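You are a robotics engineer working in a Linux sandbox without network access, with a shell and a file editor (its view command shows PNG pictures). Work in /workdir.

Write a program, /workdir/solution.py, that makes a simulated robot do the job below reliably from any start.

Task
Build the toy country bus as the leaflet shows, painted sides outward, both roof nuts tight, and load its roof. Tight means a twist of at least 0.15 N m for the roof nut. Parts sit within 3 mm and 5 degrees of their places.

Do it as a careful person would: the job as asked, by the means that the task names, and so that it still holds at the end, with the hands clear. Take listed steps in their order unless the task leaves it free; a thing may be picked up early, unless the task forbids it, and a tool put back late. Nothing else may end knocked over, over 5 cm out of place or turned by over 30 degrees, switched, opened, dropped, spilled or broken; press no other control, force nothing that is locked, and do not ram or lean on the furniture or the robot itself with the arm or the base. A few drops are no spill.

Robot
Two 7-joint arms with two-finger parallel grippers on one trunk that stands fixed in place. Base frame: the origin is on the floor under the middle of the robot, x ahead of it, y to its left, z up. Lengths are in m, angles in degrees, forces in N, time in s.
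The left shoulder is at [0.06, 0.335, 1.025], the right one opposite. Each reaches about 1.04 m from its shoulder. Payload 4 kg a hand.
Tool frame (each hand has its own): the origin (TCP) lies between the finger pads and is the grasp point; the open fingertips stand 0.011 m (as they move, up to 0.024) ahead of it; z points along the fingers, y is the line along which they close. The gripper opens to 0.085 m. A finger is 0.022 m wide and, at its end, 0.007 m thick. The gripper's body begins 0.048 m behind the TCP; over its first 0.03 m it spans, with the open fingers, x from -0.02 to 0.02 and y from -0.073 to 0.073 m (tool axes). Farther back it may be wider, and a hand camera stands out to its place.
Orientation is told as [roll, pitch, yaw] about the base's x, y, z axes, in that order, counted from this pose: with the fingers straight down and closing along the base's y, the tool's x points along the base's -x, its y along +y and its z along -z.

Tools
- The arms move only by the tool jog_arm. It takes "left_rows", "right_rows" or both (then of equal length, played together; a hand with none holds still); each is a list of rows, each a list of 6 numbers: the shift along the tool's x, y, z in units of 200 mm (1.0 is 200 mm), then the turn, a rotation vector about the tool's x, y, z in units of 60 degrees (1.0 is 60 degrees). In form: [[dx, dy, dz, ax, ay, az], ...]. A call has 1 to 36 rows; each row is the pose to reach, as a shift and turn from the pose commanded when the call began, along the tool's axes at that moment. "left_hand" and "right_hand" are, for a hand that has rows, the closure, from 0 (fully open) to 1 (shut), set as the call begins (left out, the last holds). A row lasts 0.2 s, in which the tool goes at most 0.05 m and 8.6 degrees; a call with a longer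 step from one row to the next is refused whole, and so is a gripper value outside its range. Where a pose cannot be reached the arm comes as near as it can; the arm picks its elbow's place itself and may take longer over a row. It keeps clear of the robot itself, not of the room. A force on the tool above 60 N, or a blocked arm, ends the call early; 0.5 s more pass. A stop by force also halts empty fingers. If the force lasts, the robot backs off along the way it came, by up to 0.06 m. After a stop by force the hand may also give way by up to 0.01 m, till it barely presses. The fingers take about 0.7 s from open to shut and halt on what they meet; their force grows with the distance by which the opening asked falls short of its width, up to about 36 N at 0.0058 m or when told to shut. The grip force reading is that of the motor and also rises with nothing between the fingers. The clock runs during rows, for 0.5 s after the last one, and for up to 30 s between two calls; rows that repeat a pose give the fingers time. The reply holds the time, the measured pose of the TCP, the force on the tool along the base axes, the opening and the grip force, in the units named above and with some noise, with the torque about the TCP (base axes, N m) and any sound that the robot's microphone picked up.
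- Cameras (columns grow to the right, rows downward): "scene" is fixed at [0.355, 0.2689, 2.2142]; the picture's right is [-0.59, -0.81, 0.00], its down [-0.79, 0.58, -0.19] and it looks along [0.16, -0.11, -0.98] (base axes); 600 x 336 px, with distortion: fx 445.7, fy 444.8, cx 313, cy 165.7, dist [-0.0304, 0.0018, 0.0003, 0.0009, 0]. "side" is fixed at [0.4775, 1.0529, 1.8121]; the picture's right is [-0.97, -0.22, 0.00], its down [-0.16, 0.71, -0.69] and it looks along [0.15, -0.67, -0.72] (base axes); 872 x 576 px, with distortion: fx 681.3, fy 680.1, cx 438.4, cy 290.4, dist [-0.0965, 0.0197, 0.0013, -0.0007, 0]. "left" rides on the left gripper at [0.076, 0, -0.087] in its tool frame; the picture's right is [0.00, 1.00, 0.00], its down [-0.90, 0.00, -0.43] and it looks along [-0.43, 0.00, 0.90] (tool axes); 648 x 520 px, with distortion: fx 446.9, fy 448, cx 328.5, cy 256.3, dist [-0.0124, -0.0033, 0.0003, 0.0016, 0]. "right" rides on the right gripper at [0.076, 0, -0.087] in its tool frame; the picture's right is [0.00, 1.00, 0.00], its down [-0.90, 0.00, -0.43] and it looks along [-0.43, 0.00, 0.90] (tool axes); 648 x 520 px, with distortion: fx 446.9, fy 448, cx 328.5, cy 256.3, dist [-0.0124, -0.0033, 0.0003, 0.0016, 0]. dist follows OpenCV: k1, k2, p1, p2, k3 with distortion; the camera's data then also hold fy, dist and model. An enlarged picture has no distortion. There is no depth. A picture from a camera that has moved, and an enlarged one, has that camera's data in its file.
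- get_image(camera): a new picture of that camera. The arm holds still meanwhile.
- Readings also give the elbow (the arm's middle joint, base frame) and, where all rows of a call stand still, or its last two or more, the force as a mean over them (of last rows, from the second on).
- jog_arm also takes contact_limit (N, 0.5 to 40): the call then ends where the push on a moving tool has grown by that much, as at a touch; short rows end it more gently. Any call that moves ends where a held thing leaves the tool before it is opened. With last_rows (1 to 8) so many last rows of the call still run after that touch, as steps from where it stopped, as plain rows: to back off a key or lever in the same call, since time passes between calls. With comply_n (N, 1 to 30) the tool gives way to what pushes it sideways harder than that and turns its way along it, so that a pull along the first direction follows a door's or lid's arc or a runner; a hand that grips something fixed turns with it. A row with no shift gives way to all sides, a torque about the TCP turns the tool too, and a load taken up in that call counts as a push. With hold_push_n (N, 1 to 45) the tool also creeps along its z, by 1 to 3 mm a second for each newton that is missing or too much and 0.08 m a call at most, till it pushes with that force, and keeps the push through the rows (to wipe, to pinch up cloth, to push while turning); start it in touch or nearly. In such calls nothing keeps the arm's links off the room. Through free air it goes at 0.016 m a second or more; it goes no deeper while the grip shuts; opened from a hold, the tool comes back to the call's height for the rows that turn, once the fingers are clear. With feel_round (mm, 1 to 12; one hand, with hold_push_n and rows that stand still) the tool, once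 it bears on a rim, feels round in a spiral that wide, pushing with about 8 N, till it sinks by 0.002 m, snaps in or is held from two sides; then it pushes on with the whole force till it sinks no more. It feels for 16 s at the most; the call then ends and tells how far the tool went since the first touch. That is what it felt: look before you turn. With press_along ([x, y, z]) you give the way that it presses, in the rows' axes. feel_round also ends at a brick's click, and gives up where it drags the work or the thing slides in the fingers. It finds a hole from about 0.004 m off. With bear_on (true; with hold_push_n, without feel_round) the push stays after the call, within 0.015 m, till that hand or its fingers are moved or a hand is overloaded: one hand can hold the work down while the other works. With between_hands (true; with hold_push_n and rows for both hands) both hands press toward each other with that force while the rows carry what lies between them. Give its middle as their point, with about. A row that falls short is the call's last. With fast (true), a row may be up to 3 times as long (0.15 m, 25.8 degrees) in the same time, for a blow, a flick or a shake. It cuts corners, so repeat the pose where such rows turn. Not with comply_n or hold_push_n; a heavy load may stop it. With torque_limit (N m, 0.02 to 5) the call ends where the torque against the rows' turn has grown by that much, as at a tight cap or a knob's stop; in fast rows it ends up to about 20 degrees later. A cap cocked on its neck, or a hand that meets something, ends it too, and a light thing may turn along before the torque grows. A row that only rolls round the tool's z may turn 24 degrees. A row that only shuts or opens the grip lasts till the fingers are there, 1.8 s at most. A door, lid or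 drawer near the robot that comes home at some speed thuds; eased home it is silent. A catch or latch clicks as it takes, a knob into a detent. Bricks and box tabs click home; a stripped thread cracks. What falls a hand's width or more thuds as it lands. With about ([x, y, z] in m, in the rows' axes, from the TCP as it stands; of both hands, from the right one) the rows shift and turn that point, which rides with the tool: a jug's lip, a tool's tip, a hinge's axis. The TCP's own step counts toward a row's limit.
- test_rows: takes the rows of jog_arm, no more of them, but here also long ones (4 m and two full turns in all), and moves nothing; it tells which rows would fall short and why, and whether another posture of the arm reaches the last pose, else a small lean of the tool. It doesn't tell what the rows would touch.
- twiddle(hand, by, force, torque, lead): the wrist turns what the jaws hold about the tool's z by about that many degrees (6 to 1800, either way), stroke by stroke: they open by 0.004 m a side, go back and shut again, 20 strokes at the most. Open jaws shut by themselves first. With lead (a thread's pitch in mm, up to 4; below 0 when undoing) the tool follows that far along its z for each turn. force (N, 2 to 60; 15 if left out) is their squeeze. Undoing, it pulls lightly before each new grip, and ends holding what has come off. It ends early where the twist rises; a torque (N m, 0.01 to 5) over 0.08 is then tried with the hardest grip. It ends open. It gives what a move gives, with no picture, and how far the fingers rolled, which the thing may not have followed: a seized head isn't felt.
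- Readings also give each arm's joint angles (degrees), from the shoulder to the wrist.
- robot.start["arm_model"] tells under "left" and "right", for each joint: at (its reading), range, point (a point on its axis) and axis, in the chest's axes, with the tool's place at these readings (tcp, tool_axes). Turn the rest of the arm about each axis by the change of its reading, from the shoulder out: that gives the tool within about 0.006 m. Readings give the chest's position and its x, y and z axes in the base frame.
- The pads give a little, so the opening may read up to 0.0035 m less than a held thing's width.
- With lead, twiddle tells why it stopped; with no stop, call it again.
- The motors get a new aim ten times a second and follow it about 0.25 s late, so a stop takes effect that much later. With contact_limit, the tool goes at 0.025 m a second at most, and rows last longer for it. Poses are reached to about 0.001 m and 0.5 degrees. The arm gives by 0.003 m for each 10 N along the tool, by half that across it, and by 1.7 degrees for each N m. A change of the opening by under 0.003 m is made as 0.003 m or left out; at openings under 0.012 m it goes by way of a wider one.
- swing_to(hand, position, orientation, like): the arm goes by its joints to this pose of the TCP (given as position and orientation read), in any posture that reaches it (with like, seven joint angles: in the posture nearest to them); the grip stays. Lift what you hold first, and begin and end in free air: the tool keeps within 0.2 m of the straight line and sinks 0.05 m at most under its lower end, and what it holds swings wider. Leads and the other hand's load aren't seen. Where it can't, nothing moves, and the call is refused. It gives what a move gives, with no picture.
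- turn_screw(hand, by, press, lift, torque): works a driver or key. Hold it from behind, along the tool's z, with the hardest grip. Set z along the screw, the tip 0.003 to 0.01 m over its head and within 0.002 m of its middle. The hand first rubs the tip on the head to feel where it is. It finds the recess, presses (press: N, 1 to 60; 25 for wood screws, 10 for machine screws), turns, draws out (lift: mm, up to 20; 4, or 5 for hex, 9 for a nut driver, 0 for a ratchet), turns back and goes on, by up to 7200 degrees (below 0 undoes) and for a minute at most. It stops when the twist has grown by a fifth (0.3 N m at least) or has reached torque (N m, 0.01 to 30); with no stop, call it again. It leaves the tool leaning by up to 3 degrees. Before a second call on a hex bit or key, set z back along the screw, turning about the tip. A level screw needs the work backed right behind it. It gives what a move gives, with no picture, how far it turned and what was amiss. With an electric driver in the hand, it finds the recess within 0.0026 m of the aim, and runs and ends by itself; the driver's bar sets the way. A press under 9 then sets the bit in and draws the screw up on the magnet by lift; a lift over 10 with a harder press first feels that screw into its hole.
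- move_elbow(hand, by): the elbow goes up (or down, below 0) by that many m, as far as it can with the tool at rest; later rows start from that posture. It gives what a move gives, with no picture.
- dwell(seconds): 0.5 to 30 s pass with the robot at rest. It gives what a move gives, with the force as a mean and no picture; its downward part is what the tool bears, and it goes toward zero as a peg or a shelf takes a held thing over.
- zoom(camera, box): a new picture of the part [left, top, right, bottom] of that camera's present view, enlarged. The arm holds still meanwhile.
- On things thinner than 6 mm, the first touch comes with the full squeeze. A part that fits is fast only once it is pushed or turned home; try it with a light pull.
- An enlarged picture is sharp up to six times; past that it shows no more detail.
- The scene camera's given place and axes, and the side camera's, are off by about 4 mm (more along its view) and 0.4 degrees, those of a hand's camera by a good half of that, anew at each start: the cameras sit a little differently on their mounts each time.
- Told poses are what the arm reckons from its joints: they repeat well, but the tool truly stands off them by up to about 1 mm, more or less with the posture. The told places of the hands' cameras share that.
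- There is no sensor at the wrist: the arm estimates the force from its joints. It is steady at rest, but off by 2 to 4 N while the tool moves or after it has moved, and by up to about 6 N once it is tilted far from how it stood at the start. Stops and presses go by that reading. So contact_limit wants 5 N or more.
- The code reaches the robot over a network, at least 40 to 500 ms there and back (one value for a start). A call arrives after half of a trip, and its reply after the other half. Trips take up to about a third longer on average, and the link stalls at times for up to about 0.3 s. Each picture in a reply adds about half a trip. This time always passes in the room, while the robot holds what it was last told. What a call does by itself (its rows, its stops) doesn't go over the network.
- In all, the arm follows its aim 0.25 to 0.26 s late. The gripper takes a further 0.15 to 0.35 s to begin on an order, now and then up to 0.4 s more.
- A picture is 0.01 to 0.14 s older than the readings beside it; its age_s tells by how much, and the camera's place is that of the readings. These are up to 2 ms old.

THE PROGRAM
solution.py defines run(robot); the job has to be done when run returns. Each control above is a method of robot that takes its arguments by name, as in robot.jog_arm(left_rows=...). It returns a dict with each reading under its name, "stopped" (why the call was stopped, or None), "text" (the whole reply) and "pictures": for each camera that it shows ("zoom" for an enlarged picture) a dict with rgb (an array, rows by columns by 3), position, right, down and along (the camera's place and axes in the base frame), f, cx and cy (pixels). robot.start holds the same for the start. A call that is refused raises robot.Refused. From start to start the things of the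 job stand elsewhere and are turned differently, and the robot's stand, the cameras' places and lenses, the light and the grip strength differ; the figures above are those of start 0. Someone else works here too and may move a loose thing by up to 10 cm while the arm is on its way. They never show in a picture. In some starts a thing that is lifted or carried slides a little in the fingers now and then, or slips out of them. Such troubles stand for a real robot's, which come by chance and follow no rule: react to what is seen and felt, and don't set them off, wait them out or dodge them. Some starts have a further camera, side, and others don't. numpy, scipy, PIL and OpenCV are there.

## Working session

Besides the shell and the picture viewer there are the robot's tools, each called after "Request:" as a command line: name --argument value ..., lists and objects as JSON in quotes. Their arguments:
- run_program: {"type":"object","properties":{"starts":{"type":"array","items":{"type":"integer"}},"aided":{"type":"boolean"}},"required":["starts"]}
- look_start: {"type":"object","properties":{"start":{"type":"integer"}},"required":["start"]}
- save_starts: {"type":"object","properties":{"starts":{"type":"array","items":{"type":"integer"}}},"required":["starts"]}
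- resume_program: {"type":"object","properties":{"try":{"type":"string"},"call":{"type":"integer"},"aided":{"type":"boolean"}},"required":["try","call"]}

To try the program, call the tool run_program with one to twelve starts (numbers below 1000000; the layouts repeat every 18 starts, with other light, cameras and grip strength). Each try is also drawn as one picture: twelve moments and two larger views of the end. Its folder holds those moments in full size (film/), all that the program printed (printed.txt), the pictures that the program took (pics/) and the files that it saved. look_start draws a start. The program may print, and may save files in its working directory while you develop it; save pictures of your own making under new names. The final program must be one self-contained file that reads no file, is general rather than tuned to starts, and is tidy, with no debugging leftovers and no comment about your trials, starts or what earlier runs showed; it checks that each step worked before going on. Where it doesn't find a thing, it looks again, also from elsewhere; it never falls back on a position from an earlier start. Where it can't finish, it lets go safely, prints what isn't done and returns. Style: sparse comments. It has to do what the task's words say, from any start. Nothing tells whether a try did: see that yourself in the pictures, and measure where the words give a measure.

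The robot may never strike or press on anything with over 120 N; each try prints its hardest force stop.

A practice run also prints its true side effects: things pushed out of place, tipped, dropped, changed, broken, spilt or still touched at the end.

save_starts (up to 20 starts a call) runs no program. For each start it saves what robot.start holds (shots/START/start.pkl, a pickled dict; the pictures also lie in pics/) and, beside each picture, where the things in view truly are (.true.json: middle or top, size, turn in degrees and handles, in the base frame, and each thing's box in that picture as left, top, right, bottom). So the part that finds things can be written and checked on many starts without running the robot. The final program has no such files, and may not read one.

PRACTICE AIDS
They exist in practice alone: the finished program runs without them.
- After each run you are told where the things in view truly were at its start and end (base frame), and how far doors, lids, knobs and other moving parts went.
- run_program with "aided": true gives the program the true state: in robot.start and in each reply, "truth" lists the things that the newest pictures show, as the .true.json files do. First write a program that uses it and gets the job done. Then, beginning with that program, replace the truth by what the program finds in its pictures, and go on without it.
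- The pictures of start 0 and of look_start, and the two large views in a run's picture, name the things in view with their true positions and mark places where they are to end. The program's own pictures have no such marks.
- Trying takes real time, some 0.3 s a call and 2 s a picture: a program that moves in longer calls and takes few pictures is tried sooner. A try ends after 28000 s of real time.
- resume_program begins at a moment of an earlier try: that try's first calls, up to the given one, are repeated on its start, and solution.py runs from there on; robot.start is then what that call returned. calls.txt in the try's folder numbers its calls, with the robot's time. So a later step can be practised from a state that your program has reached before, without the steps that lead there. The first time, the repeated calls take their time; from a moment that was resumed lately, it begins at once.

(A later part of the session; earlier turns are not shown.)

```bash
cd /workdir; cat src/p0_head.py src/p1_shapes.py src/p2_models.py
```

```text
"""Builds the toy country bus: finds the parts with the hand cameras, fits them in the
leaflet's order, tightens the roof nuts and loads the roof."""
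import collections
import contextlib
import functools
import itertools

import cv2
import numpy as np
from numpy.linalg import inv
from scipy.ndimage import gaussian_filter
from scipy.spatial import ConvexHull
from scipy.spatial.transform import Rotation

MM = 1e-3
UP = np.array([0.0, 0.0, 1.0])
HANDS = ('left', 'right')


# ---------------------------------------------------------------- frames

def unit(v):
    v = np.asarray(v, float)
    return v / np.maximum(np.linalg.norm(v, axis=-1, keepdims=True), 1e-12)


def frame(position=(0, 0, 0), axes=None):
    T = np.eye(4)
    T[:3, 3] = position
    if axes is not None:
        T[:3, :3] = axes
    return T


def turn(axis, degrees):
    return frame(axes=Rotation.from_euler(axis, degrees, degrees=True).as_matrix())


def upright(x, y, z, yaw):
    return frame((x, y, z)) @ turn('z', yaw)


def raised(T, height):
    return frame(height * UP) @ T


def apply(T, points):
    return np.asarray(points) @ T[:3, :3].T + T[:3, 3]


def twist(step):
    return frame(step[:3], Rotation.from_rotvec(step[3:]).as_matrix())


def untwist(T):
    return np.r_[T[:3, 3], Rotation.from_matrix(T[:3, :3]).as_rotvec()]


def gap(A, B):
    """Distance (m) and angle (degrees) between two poses."""
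    step = untwist(inv(A) @ B)
    return np.linalg.norm(step[:3]), np.degrees(np.linalg.norm(step[3:]))


def yaw_of(T):
    return np.degrees(np.arctan2(T[1, 0], T[0, 0]))


def wrap(degrees):
    return (degrees + 180) % 360 - 180


def spread(mm, degrees):
    return np.r_[np.ones(3) * mm * MM, np.radians(np.ones(3) * degrees)]


# ---------------------------------------------------------------- shapes (given in mm)

class Solid:
    """A convex piece. A decal is a flat patch of paint that faces one way."""

    def __init__(self, points, paint=None, bevel=0.0, decal=None):
        self.points = points = np.array(points, float) * MM
        self.paint, self.bevel, self.decal = paint, bevel * MM, decal
        self.hull = hull = ConvexHull(points)
        self.planes, face = np.unique(hull.equations.round(6) + 0.0, axis=0, return_inverse=True)
        self.edges = [(*points[np.delete(corners, k)], self.planes[face[i], :3], self.planes[face[j], :3])
                      for i, corners in enumerate(hull.simplices)
                      for k, j in enumerate(hull.neighbors[i]) if face[i] < face[j]]
        self.middle = (points.min(0) + points.max(0)) / 2
        self.radius = np.linalg.norm(points - self.middle, axis=1).max()

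    def holds(self, points):
        return (points @ self.planes[:, :3].T + self.planes[:, 3]).max(-1) < 0

    def moved(self, T):
        return Solid(apply(T, self.points) / MM, self.paint, self.bevel / MM,
                     None if self.decal is None else T[:3, :3] @ self.decal)

    def scatter(self, spacing):
        """Points strewn over the surface, with their normals."""
        chance = np.random.default_rng(1)
        corners = self.points[self.hull.simplices]
        area = np.linalg.norm(np.cross(corners[:, 1] - corners[:, 0], corners[:, 2] - corners[:, 0]), axis=1) / 2
        face = np.searchsorted(area.cumsum(), np.arange(0.5 * spacing ** 2, area.sum(), spacing ** 2))
        shares = chance.dirichlet((1, 1, 1), len(face))
        return np.einsum('ij,ijk->ik', shares, corners[face]), self.hull.equations[face, :3]

    def sample(self, spacing):
        """Points along the edges and, more thinly, on the faces."""
        edges = [np.linspace(a, b, int(np.linalg.norm(b - a) / spacing) + 2)[1:-1] for a, b, _, _ in self.edges]
        return np.vstack([self.points, self.scatter(2 * spacing)[0], *edges])


def box(x, y, z, paint=None, bevel=0.0, decal=None):
    x, y, z = [(-s, s) if np.isscalar(s) else s for s in (x, y, z)]
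    return Solid(list(itertools.product(x, y, z)), paint, bevel, decal)


def lathe(centre, profile, paint=None, axis=2, sides=16, decal=None):
    """A body turned about an axis, from (place along the axis, radius) pairs."""
    angles = (np.arange(sides) + 0.5) * 2 * np.pi / sides
    rings = [np.insert(np.c_[np.cos(angles), np.sin(angles)] * r + centre, axis, h, axis=1) for h, r in profile]
    return Solid(np.vstack(rings), paint, decal=decal)


def disc(centre, z, radius, paint):
    return lathe(centre, [(z, radius), (z + 0.05, radius)], paint, sides=20, decal=(0, 0, 1))


def peg(x, y, z):
    return lathe((x, y), [(z, 3), (z + 7.5, 3), (z + 9, 1.6)], 'peg', sides=12)


def stud(z):
    return lathe((0, 0), [(z, 2.95), (z + 15, 2.95), (z + 16, 2.0)], 'brass', sides=12)


class Shape:
    """Solids in a part's own frame: x to the bus's rear, z up, origin between its holes.

    mark is the paint that tells the part's front from its back."""

    def __init__(self, solids, spacing=2.5, mark=None, is_round=False):
        self.solids, self.mark, self.is_round = solids, mark, is_round
        self.body = [s for s in solids if s.decal is None]
        self.points = np.vstack([s.points for s in self.body])
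        self.middle = (self.points.min(0) + self.points.max(0)) / 2
        self.radius = np.linalg.norm(self.points - self.middle, axis=1).max()
        rows = []
        for owner, solid in enumerate(self.body + [s for s in solids if s.decal is not None]):
            for a, b, n1, n2 in solid.edges:
                a, b = np.array([a, b]) + np.outer((1, -1), unit(b - a)) * 0.7 * solid.bevel
                length = np.linalg.norm(b - a)
                if solid.decal is not None:
                    if max(n1 @ solid.decal, n2 @ solid.decal) < 0.99:
                        continue
                    n1 = n2 = np.array(solid.decal, float)
                count = max(1, int(length / (spacing * MM)) - 1)
                inset = solid.bevel * (n1 + n2) / (1 + n1 @ n2)
                smooth = solid.decal is None and n1 @ n2 > 0.85
                for k in range(count):
                    rows.append(np.r_[a + (b - a) * (k + 1) / (count + 1) - inset, unit(b - a), n1, n2,
                                      solid.bevel, smooth, min(1.0, length / (spacing * MM)), owner])
        self.edge = np.array(rows)

    def skin(self):
        """Points on the outer surface, their normals and their paints."""
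        spacing = np.sqrt(ConvexHull(self.points).area / 900)
        points, normals, paints = [], [], []
        for solid in filter(lambda s: s.paint, self.solids):
            p, n = solid.scatter(spacing)
            bare = ~np.any([other.holds(p + 0.025 * MM * n) for other in self.solids], axis=0)
            points, normals, paints = points + [p[bare]], normals + [n[bare]], paints + [solid.paint] * bare.sum()
        return np.vstack(points), np.vstack(normals), np.array(paints)

    def cloud(self):
        return np.vstack([solid.sample(5 * MM) for solid in self.body])

    def centre(self):
        """The centre of mass."""
        return np.average([s.points.mean(0) for s in self.body], 0, [s.hull.volume for s in self.body])

    def rests(self):
        """The poses in which the shape lies still over the origin, the upright one first."""
        planes = np.unique(ConvexHull(self.points).equations.round(4) + 0.0, axis=0)
        found = []
        for plane in planes[np.argsort(planes[:, 2])]:
            up = -unit(plane[:3])
            T = frame(axes=Rotation.align_vectors([UP], [up])[0].as_matrix())
            points = apply(T, self.points - self.centre)
            foot = points[points[:, 2] < points[:, 2].min() + 0.1 * MM]
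            margin = -ConvexHull(foot[:, :2], qhull_options='QJ').equations[:, 2].max()
            if margin > max(1.5 * MM, -0.04 * foot[0, 2]) and not (self.is_round and abs(up[1]) > 0.01):
                found.append(frame((*-apply(T, self.middle)[:2], -apply(T, self.points)[:, 2].min())) @ T)
        return found

    def rest_like(self, T):
        return max(self.rests, key=lambda rest: rest[2, :3] @ T[2, :3])

    def unrolled(self, T):
        """A round shape that doesn't stand is rolled about its axis until its y lies level."""
        if self.is_round and abs(T[2, 2]) < 0.995:
            return T @ turn('z', np.degrees(np.arctan2(T[2, 1], T[2, 0])))
        return T

    def laid(self, T, level):
        """The pose nearest to T in which the shape rests on that level."""
        rest = self.rest_like(T)
        tip = Rotation.align_vectors([UP], [T[:3, :3] @ rest[2, :3]])[0].as_matrix()
        T = frame(apply(T, self.middle), tip @ T[:3, :3]) @ frame(-self.middle)
        return raised(T, level + rest[2, 3] - T[2, 3])

    def misfit(self, T, goal):
        """How far the foot stands above its place at the most, and how far beside it."""
        if self.is_round:
            T = T @ turn('z', yaw_of(inv(T) @ goal))
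        foot = 0.8 * self.points[self.points[:, 2] < self.points[:, 2].min() + MM]
        off = apply(T, foot) - apply(goal, foot)
        return off[:, 2].max(), np.linalg.norm(off[:, :2], axis=1).max()

    def offset(self, T, U):
        """How far the shape's points lie apart in two poses at the most."""
        if self.is_round:
            T = T @ turn('z', yaw_of(inv(T) @ U))
        return np.linalg.norm(apply(T, self.points) - apply(U, self.points), axis=1).max()

    def holds(self, points):
        return np.any([solid.holds(points) for solid in self.body], axis=0)

    def outline(self, eye):
        """Points, directions and weights of the edges that face an eye given in this frame."""
        centre, along, n1, n2 = np.split(self.edge[:, :12], 4, axis=1)
        bevel, smooth, weight, owner = self.edge[:, 12:].T
        ray = unit(eye - centre)
        face1, face2 = (ray * n1).sum(1), (ray * n2).sum(1)
        rim = (face1 > 0) != (face2 > 0)
        crease = (face1 > 0) & (face2 > 0) & (smooth == 0)
        outward = unit(np.cross(along, ray))
        outward *= np.sign((outward * (n1 + n2)).sum(1))[:, None]
        points = centre + bevel[:, None] * np.where(rim[:, None], outward, unit(n1 + n2))
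        keep = (rim | crease) & (np.abs((along * ray).sum(1)) < 0.97)
        keep[keep] = ~hidden(self.body, points[keep], eye, -0.15 * MM, owner[keep])
        facing = np.where(smooth, 1.0, np.minimum(np.maximum(face1, face2) / 0.25, 1.0))
        return points[keep], along[keep], (weight * facing * np.exp(-(crease * bevel) / MM))[keep]


def hidden(solids, points, eye, margin, owner=-1):
    """Which points have one of the solids between them and the eye."""
    ray = eye - points
    reach = unit(ray)
    blocked = np.zeros(len(points), bool)
    for k, solid in enumerate(solids):
        offset = solid.middle - points
        miss = (offset ** 2).sum(1) - np.maximum((offset * reach).sum(1), 0) ** 2
        near = np.flatnonzero((miss < (solid.radius + 2 * abs(margin)) ** 2) & ~blocked & (owner != k))
        if len(near):
            room = margin - solid.planes[:, 3] - points[near] @ solid.planes[:, :3].T
            rate = ray[near] @ solid.planes[:, :3].T
            t = room / np.where(np.abs(rate) < 1e-12, 1e-12, rate)
            enter = np.where(rate <= -1e-12, t, 0).max(1)
            leave = np.where(rate > -1e-12, t, 1).min(1)
            blocked[near] = enter < leave
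    return blocked


SEAT_X = dict(green=-45.5, orange=-3.5, purple=38.5, teal=80.5)
SCREEN_X, TAIL_X, BOARD_X, BOARD_Y = -84.5, 122.5, 19.0, 45.0
DECK_PEGS = ([(-158.6, -20), (-158.6, 20), (-135.6, 0), (-108.6, 0), (155.5, 14), (155.5, 38)]
             + [(x, y) for x in (SCREEN_X, TAIL_X) for y in (-30, 30)]
             + [(x, y) for x in SEAT_X.values() for y in (-22, 22)]
             + [(BOARD_X + x, y) for x in (-74.5, 74.5) for y in (-BOARD_Y, BOARD_Y)])
ROOF_PEGS = [(-122, -25), (-122, 25), (-58, 22), (-34, 22), (-58, -22), (-34, -22),
             (2, 24), (26, 24), (12, -22), (66, 0)]
ROOF_HOLES, ROOF_TOP = (-96.7, 110.3), 8.5


# The leaflet's steps: each part with what it stands on and its place there (mm, degrees).
STEPS = [('bonnet', 'chassis', (-122.1, 0, 0, 0)), ('grille', 'chassis', (-158.6, 0, 0, 0)),
         ('tailboard', 'chassis', (TAIL_X, 0, 0, 0)), ('windscreen', 'chassis', (SCREEN_X, 0, 0, 0)),
         *[(f'{paint} seat', 'chassis', (x, 0, 0, 0)) for paint, x in SEAT_X.items()],
         ('board', 'chassis', (BOARD_X, BOARD_Y, 0, 180)), ('board', 'chassis', (BOARD_X, -BOARD_Y, 0, 0)),
         ('roof', 'chassis', (SCREEN_X - ROOF_HOLES[0], 0, 88, 0)),
         *[('nut', 'roof', (x, 0, ROOF_TOP, 0)) for x in ROOF_HOLES],
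         ('ladder', 'chassis', (155.5, 26, 0, 0)), ('crest', 'roof', (-122.2, 0, ROOF_TOP, 0)),
         ('wheel', 'roof', (66.2, 0, ROOF_TOP, 0)), ('churn', 'roof', (12.1, -22, ROOF_TOP, 0)),
         ('suitcase', 'roof', (14.1, 24, ROOF_TOP, 0)), ('oranges', 'roof', (-46, 22, ROOF_TOP, 0)),
         ('sack', 'roof', (-46, -22, ROOF_TOP, 0))]
LOCKED_IN = [k for k, (kind, _, _) in enumerate(STEPS) if kind.split()[-1] in ('tailboard', 'windscreen', 'seat', 'board', 'nut')]
HOLES = {'board': (74.5, 0, 0), 'crest': (0, 25, 0)}
ALIKE_BOTH_WAYS = ('bonnet', 'ladder', 'suitcase', 'oranges', 'sack')


def seat(paint):
    return Shape([box(13, 37, (0, 19.7), paint), box((5, 13), 37, (19.7, 49.5), paint, 2.0)])


def make_shapes():
    arch = [(28, 28), (24.2, 35.2), (14, 39.3), (0, 40.5)]
    shapes = {
        'chassis': Shape(
            [box((-167.2, 168.2), 52, (-11.5, 0), 'wood'), box((-160, 150), 35, (-30, -12), 'black')]
            + [lathe((x, -28), [(s * 55.5, 19.5), (s * 58, 22), (s * 66, 22), (s * 68, 19.5)], 'black', axis=1, sides=24)
               for x in (-123, 74.5) for s in (-1, 1)]
            + [peg(x, y, 0) for x, y in DECK_PEGS], spacing=3.0),
        'bonnet': Shape([box(28, 28, (0, 28), 'red'), Solid([(x, s * y, z) for x in (-27.7, 27.7) for s in (-1, 1) for y, z in arch], 'red')]),
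        'grille': Shape([box(7, 34, (0, 42), 'grey'), box((-17, -7), 44.7, (0.7, 9.5), 'black', 1.5)]
                        + [lathe((y, 28.5), [(-8.7, 6), (-7, 6)], 'yellow', axis=0) for y in (-23.5, 23.5)]),
        'windscreen': Shape(
            [box(8, 50, (0, 44), 'yellow'), box(6, 50, (78, 88), 'yellow', 1.0), stud(88),
             lathe((-22, 32), [(8, 12), (12, 12)], 'black', axis=0)]
            + [box(5, y, (44, 78), 'yellow', 1.0) for y in ((-50, -40), (40, 50))] + [box(4.5, 3, (44, 78), 'yellow', 1.0)],
            mark='black'),
        'tailboard': Shape([box(8, 50, (0, 88), 'blue'), stud(88),
                            box((8, 8.05), 44, (8, 80), 'not blue', decal=(1, 0, 0))], mark='not blue'),
        'board': Shape([box(93.5, 6, (0, 22), 'cream'),
                        box(92, (-6.05, -6), (1, 21), 'not cream', decal=(0, -1, 0))], mark='not cream'),
        'roof': Shape(
            [box((-130, 129.4), 56, (0, ROOF_TOP), 'cream')] + [box((-72.7, 86.7), y, (ROOF_TOP, 22.6), 'red', 1.0) for y in ((-55.7, -49.6), (49.6, 55.7))]
            + [peg(x, y, ROOF_TOP) for x, y in ROOF_PEGS] + [disc((x, 0), ROOF_TOP, 3.7, 'black') for x in ROOF_HOLES], spacing=3.0),
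        'nut': Shape([lathe((0, 0), [(2.5, 13), (12, 13)], 'brass', sides=12), lathe((0, 0), [(0, 7), (2.5, 7)], 'black'),
                      disc((0, 0), 12, 3.4, 'black')], is_round=True),
        'ladder': Shape([box(11, 20, (0, 11.5), 'red')]
                        + [box(4, y, (10.5, 103.3), 'red', 0.8) for y in ((-19, -13), (13, 19))]
                        + [box(3, 14, (z - 2.5, z + 2.5), 'cream', 1.0) for z in (30.5, 52, 73.2, 94.5)]),
        'crest': Shape([box(6, 42, (0, 22), 'green'),
                        box((-6.05, -6), 40, (2, 20), 'not green', decal=(-1, 0, 0))], mark='not green'),
        'wheel': Shape([lathe((0, 0), [(0, 22), (14, 22)], 'black', sides=24),
                        disc((0, 0), 14, 12.6, 'yellow'), disc((0, 0), 14.05, 3.5, 'black')], is_round=True),
        'churn': Shape([lathe((0, 0), [(0, 13.6), (28.5, 13.6), (32.5, 12.6), (37, 9)], 'grey', sides=20),
                        lathe((0, 0), [(37, 9.3), (42.9, 9.3)], 'grey', sides=20)], is_round=True),
        'suitcase': Shape([box(23.6, 9.8, (0, 34), 'brown')]
                          + [box(x, 10.3, (2, 34.4), 'cream') for x in ((-16, -12), (12, 16))]),
        'oranges': Shape([box(21, 16, (0, 21.2), 'peg')]
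                         + [lathe((x, y), [(22, 6.2), (24.9, 5.5), (27.1, 3.5), (28.2, 0.6)], 'orange', sides=12)
                            for x in (-13, 0, 13) for y in (-7, 7)]),
        'sack': Shape([box(21, 14, (0, 13), 'tan'), box(24.3, 17, (11.3, 30.5), 'tan', 8.0)]
                      + [box(17, y, (31, 31.05), 'green', decal=(0, 0, 1)) for y in ((-6.5, -3.5), (3.5, 6.5))]),
        'table': Shape([box(350, 550, (-30, 0), 'table')], spacing=8.0),
        'leaflet': Shape([Solid([(x, y, z) for x in (-210, 210) for y, z in ((0, 0), (0, 5), (148, 262), (151, 260))], 'paper'),
                          box(210, (5, 190), (0, 3))], spacing=6.0),
    }
    shapes.update({f'{paint} seat': seat(paint) for paint in SEAT_X})
    return shapes


SHAPES = make_shapes()
```

```bash
cd /workdir; cat src/p3_fit.py src/p4_arm.py
```

```text
# ---------------------------------------------------------------- pictures and edge fitting

Fit = collections.namedtuple('Fit', 'pose quality extent')


class View:
    """A picture, freed of distortion, with its camera's pose and the things that may block it."""

    def __init__(self, picture, mount=np.eye(4)):
        self.rgb = picture['rgb']
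        self.K = np.array([[picture['f'], 0, picture['cx']],
                           [0, picture.get('fy', picture['f']), picture['cy']], [0, 0, 1.0]])
        if 'dist' in picture:
            self.rgb = cv2.undistort(self.rgb, self.K, np.array(picture['dist'], float))
        axes = Rotation.from_matrix(np.c_[picture['right'], picture['down'], picture['along']])
        self.told = frame(picture['position'], axes.as_matrix())
        self.pose = self.told @ mount
        self.size = np.array(self.rgb.shape[1::-1])
        self.tone = self.rgb.astype(np.float32) + 40
        self.blockers = []

    @property
    def eye(self):
        return self.pose[:3, 3]

    def project(self, points):
        local = apply(inv(self.pose), points)
        return (local / np.maximum(local[..., 2:], 1e-3)) @ self.K[:2].T

    def cast(self, pixel, z):
        """Where a pixel's ray meets the level z."""
        ray = self.pose[:3, :3] @ np.linalg.solve(self.K, np.r_[pixel, 1])
        return self.eye + ray * (z - self.eye[2]) / min(ray[2], -1e-3)

    def sees(self, points, others=()):
        pixels = self.project(points)
        seen = ((pixels > 6) & (pixels < self.size - 7)).all(1)
        for shape, T in [*self.blockers, *others]:
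            back = inv(T)
            seen[seen] = ~hidden(shape.body, apply(back, points[seen]), apply(back, self.eye), 0.0)
        return seen


class Profiles:
    """Edge strength across a shape's outline in one view, and how the outline moves with the pose."""

    def __init__(self, view, shape, T, basis, sigma, others):
        points, along, weight = shape.outline(apply(inv(T), view.eye))
        points, along = apply(T, points), along @ T[:3, :3].T
        seen = view.sees(points, others)
        points, along, self.weight = points[seen], along[seen], weight[seen]
        self.points, self.count = points, len(points)
        if not self.count:
            return
        pixels = view.project(points)
        tangent = unit(view.project(points + 1e-4 * along) - pixels)
        normal = tangent @ np.array([[0, 1.0], [-1.0, 0]])
        shift = np.stack([((view.project(points + 1e-5 * axis) - pixels) * normal).sum(1) / 1e-5
                          for axis in basis[:3, :3].T], 1)
        self.J = np.c_[shift, np.cross(apply(inv(basis), points), shift)]
        self.doubt = np.median(np.linalg.norm(self.J * sigma, axis=1))
        self.step = max(0.5, self.doubt / 6)
        self.offsets = np.arange(-30, 31) * self.step
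        tone = cv2.GaussianBlur(view.tone, (0, 0), max(0.7, self.step))
        lines = 0
        for slide in (-1.5, 0, 1.5):
            grid = (pixels + slide * tangent)[:, None] + self.offsets[None, :, None] * normal[:, None]
            lines = lines + cv2.remap(tone, grid.astype(np.float32), None, cv2.INTER_LINEAR,
                                      borderMode=cv2.BORDER_REPLICATE) / 3
        rise = np.gradient(lines, axis=1) / min(self.step, 1.0)
        slope, contrast = np.linalg.norm(rise, axis=2), np.linalg.norm(rise / lines, axis=2)
        strength = contrast ** 2 / (contrast ** 2 + 0.04 ** 2)
        left, mid, right = slope[:, :-2], slope[:, 1:-1], slope[:, 2:]
        peak = (mid > left) & (mid >= right)
        self.peaks = np.pad(np.where(peak, strength[:, 1:-1], 0), ((0, 0), (1, 1)))
        bend = np.minimum(left - 2 * mid + right, -1e-9)
        self.places = self.offsets + np.pad(np.where(peak, (left - right) / (2 * bend), 0), ((0, 0), (1, 1))) * self.step

    def score(self, steps):
        blurred = cv2.GaussianBlur(self.peaks.astype(np.float32), (13, 1), 1.6)
        index = np.clip(np.rint(steps @ self.J.T / self.step).astype(int) + 30, 0, 60)
        return np.minimum(blurred, 0.25)[np.arange(self.count), index] @ self.weight

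    def pull(self, step, width):
        """For each sample, the offset to the edges near it and the trust in that."""
        miss = self.places - (self.J @ step)[:, None]
        share = self.peaks * np.exp(-0.5 * (miss / (width * self.step)) ** 2)
        total = share.sum(1)
        return (share * miss).sum(1) / np.maximum(total, 1e-9), total / (total + 0.15)


def fit(shape, T, views, sigma, others=(), axes=None):
    """Moves the pose T until the shape's edges lie on those in the views.

    sigma is the doubt in T along and about the axes (the base's if left out).
    Returns the pose, the share of the outline that found an edge, and how much of the outline shows."""
    chance = np.random.default_rng(0)
    basis = frame(apply(T, shape.middle), axes)
    total = np.zeros(6)
    for scale in (1.0, 0.35, 0.1, 0.0):
        now = basis @ twist(total) @ inv(basis) @ T
        centre = basis @ frame(total[:3])
        sets = [Profiles(view, shape, now, centre, sigma * scale, others) for view in views]
        sets = [s for s in sets if s.count > 4]
        if not sets:
            return Fit(T, 0.0, 0.0)
        step = np.zeros(6)
        if max(s.doubt for s in sets) > 0.8:
            steps = chance.normal(size=(2500, 6)) * sigma * scale
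            steps[0] = 0
            step = steps[np.argmax(sum(s.score(steps) for s in sets))]
        for width in (3.0, 2.5, 2.0, 1.5, 1.5, 1.5):
            H, g = np.diag(sigma ** -2.0), -(total + step) / sigma ** 2
            for s in sets:
                miss, trust = s.pull(step, width)
                w = trust * s.weight / (2.5 * s.step) ** 2 / (1 + s.weight.sum() / 30)
                H, g = H + s.J.T @ (s.J * w[:, None]), g + s.J.T @ (w * miss)
            step = step + np.linalg.solve(H, g)
        extent = sum(s.weight.sum() for s in sets)
        quality = sum(s.pull(step, 2.0)[1] @ s.weight for s in sets) / extent / 0.87
        total = np.r_[total[:3] + step[:3], untwist(twist(step) @ twist(total))[3:]]
    return Fit(basis @ twist(total) @ inv(basis) @ T, quality, extent)


# ---------------------------------------------------------------- the arms

DOWN = np.diag([-1.0, 1.0, -1.0, 1.0])
CAMERA = frame(np.array([75.8, 0, -86.75]) * MM) @ turn('y', -25.48) @ turn('z', 90)
WIDE = 85 * MM
UPPER_ARM, FOREARM, WRIST = 0.4208, 0.3143, 0.3095
STRETCH = UPPER_ARM + FOREARM - 5 * MM


class Trouble(Exception):
    """A step that did not work out."""


def tool_pose(position, yaw, lean=(0, 0)):
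    """The hand pointing down, rolled by yaw, then tipped by a level rotation vector (degrees)."""
    return twist(np.r_[position, np.radians(lean), 0]) @ turn('z', yaw) @ DOWN


def fingertip(width):
    """How far the fingertips stand ahead of the TCP at this opening."""
    return np.sqrt((57.15 * MM) ** 2 - (width / 2 - 5 * MM) ** 2) - 32.5 * MM


def open_pads():
    half, tip = 42.65, fingertip(85.3 * MM) / MM
    profile = [(10.85, tip - 37.1), (10.85, tip - 4), (10.3, tip - 2), (8.85, tip - 0.55), (6.85, tip)]
    return Shape([Solid([(s * x, side * (half + y), z) for x, z in profile for s in (-1, 1) for y in layer])
                  for side in (-1, 1) for layer in ((0, 1.5), (1.5, 6.7))], spacing=1.5)


@functools.lru_cache(None)
def gripper(millimetres):
    """The hand's solids in the tool frame at an opening."""
    h, t = millimetres / 2, fingertip(millimetres * MM) / MM
    links = [(11.0, [(h, t), (h + 7, t), (h + 7, t - 37.5), (h, t - 37.5)]),
             (7.5, [(h + 6, t - 6), (h + 13.5, t - 15), (h + 13.5, t - 38), (h + 6, t - 38)]),
             (14.5, [(h + 6, t - 36), (h + 15, t - 33), (h + 33, t - 41), (h + 33, t - 56), (h + 3, t - 50)]),
             (15.0, [(h + 34, t - 42), (h + 20, t - 50), (45, -96), (68, -96), (max(66, h + 34), -68)]),
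             (19.5, [(h + 2, t - 38), (h + 15, t - 38), (h + 15, t - 52), (22, -90), (4, -90), (h + 1, t - 48)])]
    fingers = [Solid([(s * x, side * y, z) for y, z in profile for s in (-1, 1)])
               for x, profile in links for side in (-1, 1)]
    camera = Solid([(x, y, z) for x, z in ((58, -93), (88, -80), (104, -110), (85, -140), (30, -140)) for y in (-19, 19)])
    return Shape(fingers + [
        box(22, 40, (-100, -47)), lathe((0, 0), [(-140, 41), (-76, 41)]), box((-58, -28), 19, (-126, -81)), camera,
        lathe((0, 0), [(-360, 50), (-140, 50)]), box((0, 90), 48, (-200, -133))], spacing=1000)


class Arm:
    def __init__(self, robot, hand):
        self.robot, self.hand = robot, hand
        self.side = 1 if hand == 'left' else -1
        self.shoulder = np.array(robot.start['chest position']) + robot.start['arm_model'][hand]['point'][1]
        self.note(robot.start)
        self.aim, self.readings = self.pose, 1
        self.mount, self.bias = np.eye(4), np.eye(4)
        self.held, self.span = None, None
        self.grip = self.first_grip = None

    def note(self, reply):
        turned = Rotation.from_euler('xyz', reply[f'{self.hand}_orientation'], degrees=True)
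        self.pose = frame(reply[f'{self.hand}_position'], turned.as_matrix()) @ DOWN
        self.width = reply[f'{self.hand}_gripper_width']
        self.roll = reply[f'{self.hand}_joint angles'][6]
        self.force = np.array(reply[f'{self.hand}_ft_force'])

    @property
    def tool(self):
        """The tool's pose as the camera's data tell it, which differs a little from the readings."""
        return self.pose @ self.bias

    def attitude(self, T):
        """The yaw and lean that tool_pose takes, with the yaw within the last joint's travel."""
        axis = np.cross(-UP, T[:3, 2])
        lean = unit(axis) * np.arctan2(np.linalg.norm(axis), -T[2, 2])
        middle = 180 + self.bearing(T) - (self.side * self.roll if T is self.aim else 0)
        yaw = yaw_of(twist(np.r_[0, 0, 0, -lean]) @ T @ DOWN)
        return middle + wrap(yaw - middle), np.degrees(lean[:2])

    def bearing(self, T):
        x, y, _ = T[:3, 3] - WRIST * T[:3, 2] - self.shoulder
        return np.degrees(np.arctan2(y, x))

    def slack(self, T):
        """How far the pose lies within this arm's reach (m); below zero it is out of reach."""
        reach = T[:3, 3] - WRIST * T[:3, 2] - self.shoulder
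        distance = np.linalg.norm(reach)
        slack = STRETCH - distance
        if slack < 0:
            return slack
        ahead = reach / distance
        along = (UPPER_ARM ** 2 - FOREARM ** 2 + distance ** 2) / (2 * distance)
        elbow = along * ahead + np.sqrt(max(UPPER_ARM ** 2 - along ** 2, 0)) * unit(UP - ahead[2] * ahead)
        bend = np.degrees(np.arccos(np.clip(unit(reach - elbow) @ T[:3, 2], -1, 1)))
        roll = abs(self.attitude(T)[0] - 180 - self.bearing(T))
        return min(slack, (110 - bend) * 3 * MM, (135 - roll) * 3 * MM, distance - 0.33)

    def ease(self, T):
        """The slack at a pose and at the height that it is entered from."""
        slack = self.slack(raised(T, 30 * MM))
        return min(slack, self.slack(T)) if slack > -15 * MM else slack

    def within(self, T):
        """The pose, drawn level toward the shoulder if it is too far off."""
        reach = T[:3, 3] - WRIST * T[:3, 2] - self.shoulder
        level = np.sqrt(max(STRETCH ** 2 - reach[2] ** 2, 0))
        return frame(unit(reach * (1, 1, 0)) * min(0, level - np.hypot(*reach[:2]))) @ T

    def viewpoint(self, eye, target):
        """The easiest pose that puts the camera at eye, looking at the target."""
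        along = unit(np.subtract(target, eye))
        right = unit(np.cross(along, (1, 0, 0.01)))
        camera = frame(eye, np.c_[right, np.cross(along, right), along])
        poses = [camera @ turn('z', roll) @ inv(CAMERA) for roll in range(0, 360, 15)]
        return max(poses, key=lambda T: min(self.slack(T), 30 * MM) + 0.002 * T[0, 0] - 0.03 * T[2, 2])

    def line(self, start, goal, step=45 * MM):
        """Poses from one to the other in steps that a row can take."""
        (yaw0, lean0), (yaw1, lean1) = self.attitude(start), self.attitude(goal)
        swing = np.hypot(yaw1 - yaw0, np.linalg.norm(lean1 - lean0))
        shift = goal[:3, 3] - start[:3, 3]
        count = int(max(np.linalg.norm(shift) / step, swing / 7.5)) + 1
        return [tool_pose(start[:3, 3] + s * shift, yaw0 + s * (yaw1 - yaw0), lean0 + s * (lean1 - lean0))
                for s in np.arange(1, count + 1) / count]

    def follow(self, poses, opening=None, **options):
        """Runs through the poses. Returns why it ended early, or None."""
        if opening is not None:
            options[f'{self.hand}_hand'] = float(np.clip(1 - opening / WIDE, 0, 1))
        count = next((k for k, T in enumerate(poses) if k == 36 or (k and gap(self.aim, T)[1] > 165)), len(poses))
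        rows = [(untwist(inv(self.aim) @ T) / np.repeat([0.2, np.pi / 3], 3)).tolist() for T in poses[:count]]
        reply = self.robot.jog_arm(**{f'{self.hand}_rows': rows}, **options)
        self.note(reply)
        stopped = reply['stopped'] or ('out of reach' if 'out of reach' in reply['text'] else None)
        if stopped:
            self.aim, self.readings = self.pose, 0
            return stopped
        self.aim = poses[count - 1]
        return self.follow(poses[count:], **options) if count < len(poses) else None

    def glide(self, goal, opening=None, step=45 * MM, **options):
        poses = self.line(self.aim, goal @ inv(self.bias), step)
        return self.follow([self.within(T) for T in poses], opening, **options)

    def settle(self):
        """In free air, draws the reckoned command toward the readings; a stop leaves it unsure."""
        self.readings += 1
        self.aim = self.aim @ twist(untwist(inv(self.aim) @ self.pose) * max(0.15, 1 / (self.readings + 0.3)))

    def jaws(self, opening):
        self.follow([self.aim], opening)
        return self.width

    def grips(self):
        return self.width > max(self.span - 5 * MM, 1.5 * MM)

    def tighten(self, torque, pitch):
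        """Turns what stands between the jaws clockwise: by how much, and whether the twist rose to the torque."""
        reply = self.robot.twiddle(hand=self.hand, by=1800, force=15, torque=torque, lead=pitch / MM)
        self.note(reply)
        self.aim, self.readings = self.pose, 0
        return reply['fingers rolled'], 'rose to the torque' in (reply['stopped'] or '')

    def picture(self):
        return self.robot.get_image(camera=self.hand)['pictures'][self.hand]

    def view(self, picture):
        """The picture as a view that knows where this hand was."""
        view = View(picture, self.mount)
        view.tool = view.told @ inv(CAMERA)
        view.blockers = [(Shape(gripper(round(self.width / MM)).body[:10], spacing=1000), view.tool)]
        return view

    def look(self):
        view = self.view(self.picture())
        self.bias = inv(self.pose) @ view.tool
        return view

    def calibrate(self, pictures):
        """Finds how the camera sits on its mount from where the open fingers show."""
        views = [View(picture) for picture in pictures]
        for view in views:
            view.pose = CAMERA
        shift = fit(open_pads(), np.eye(4), views, spread(1.9, 0.2)).pose
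        self.mount = inv(CAMERA) @ inv(shift) @ CAMERA
```

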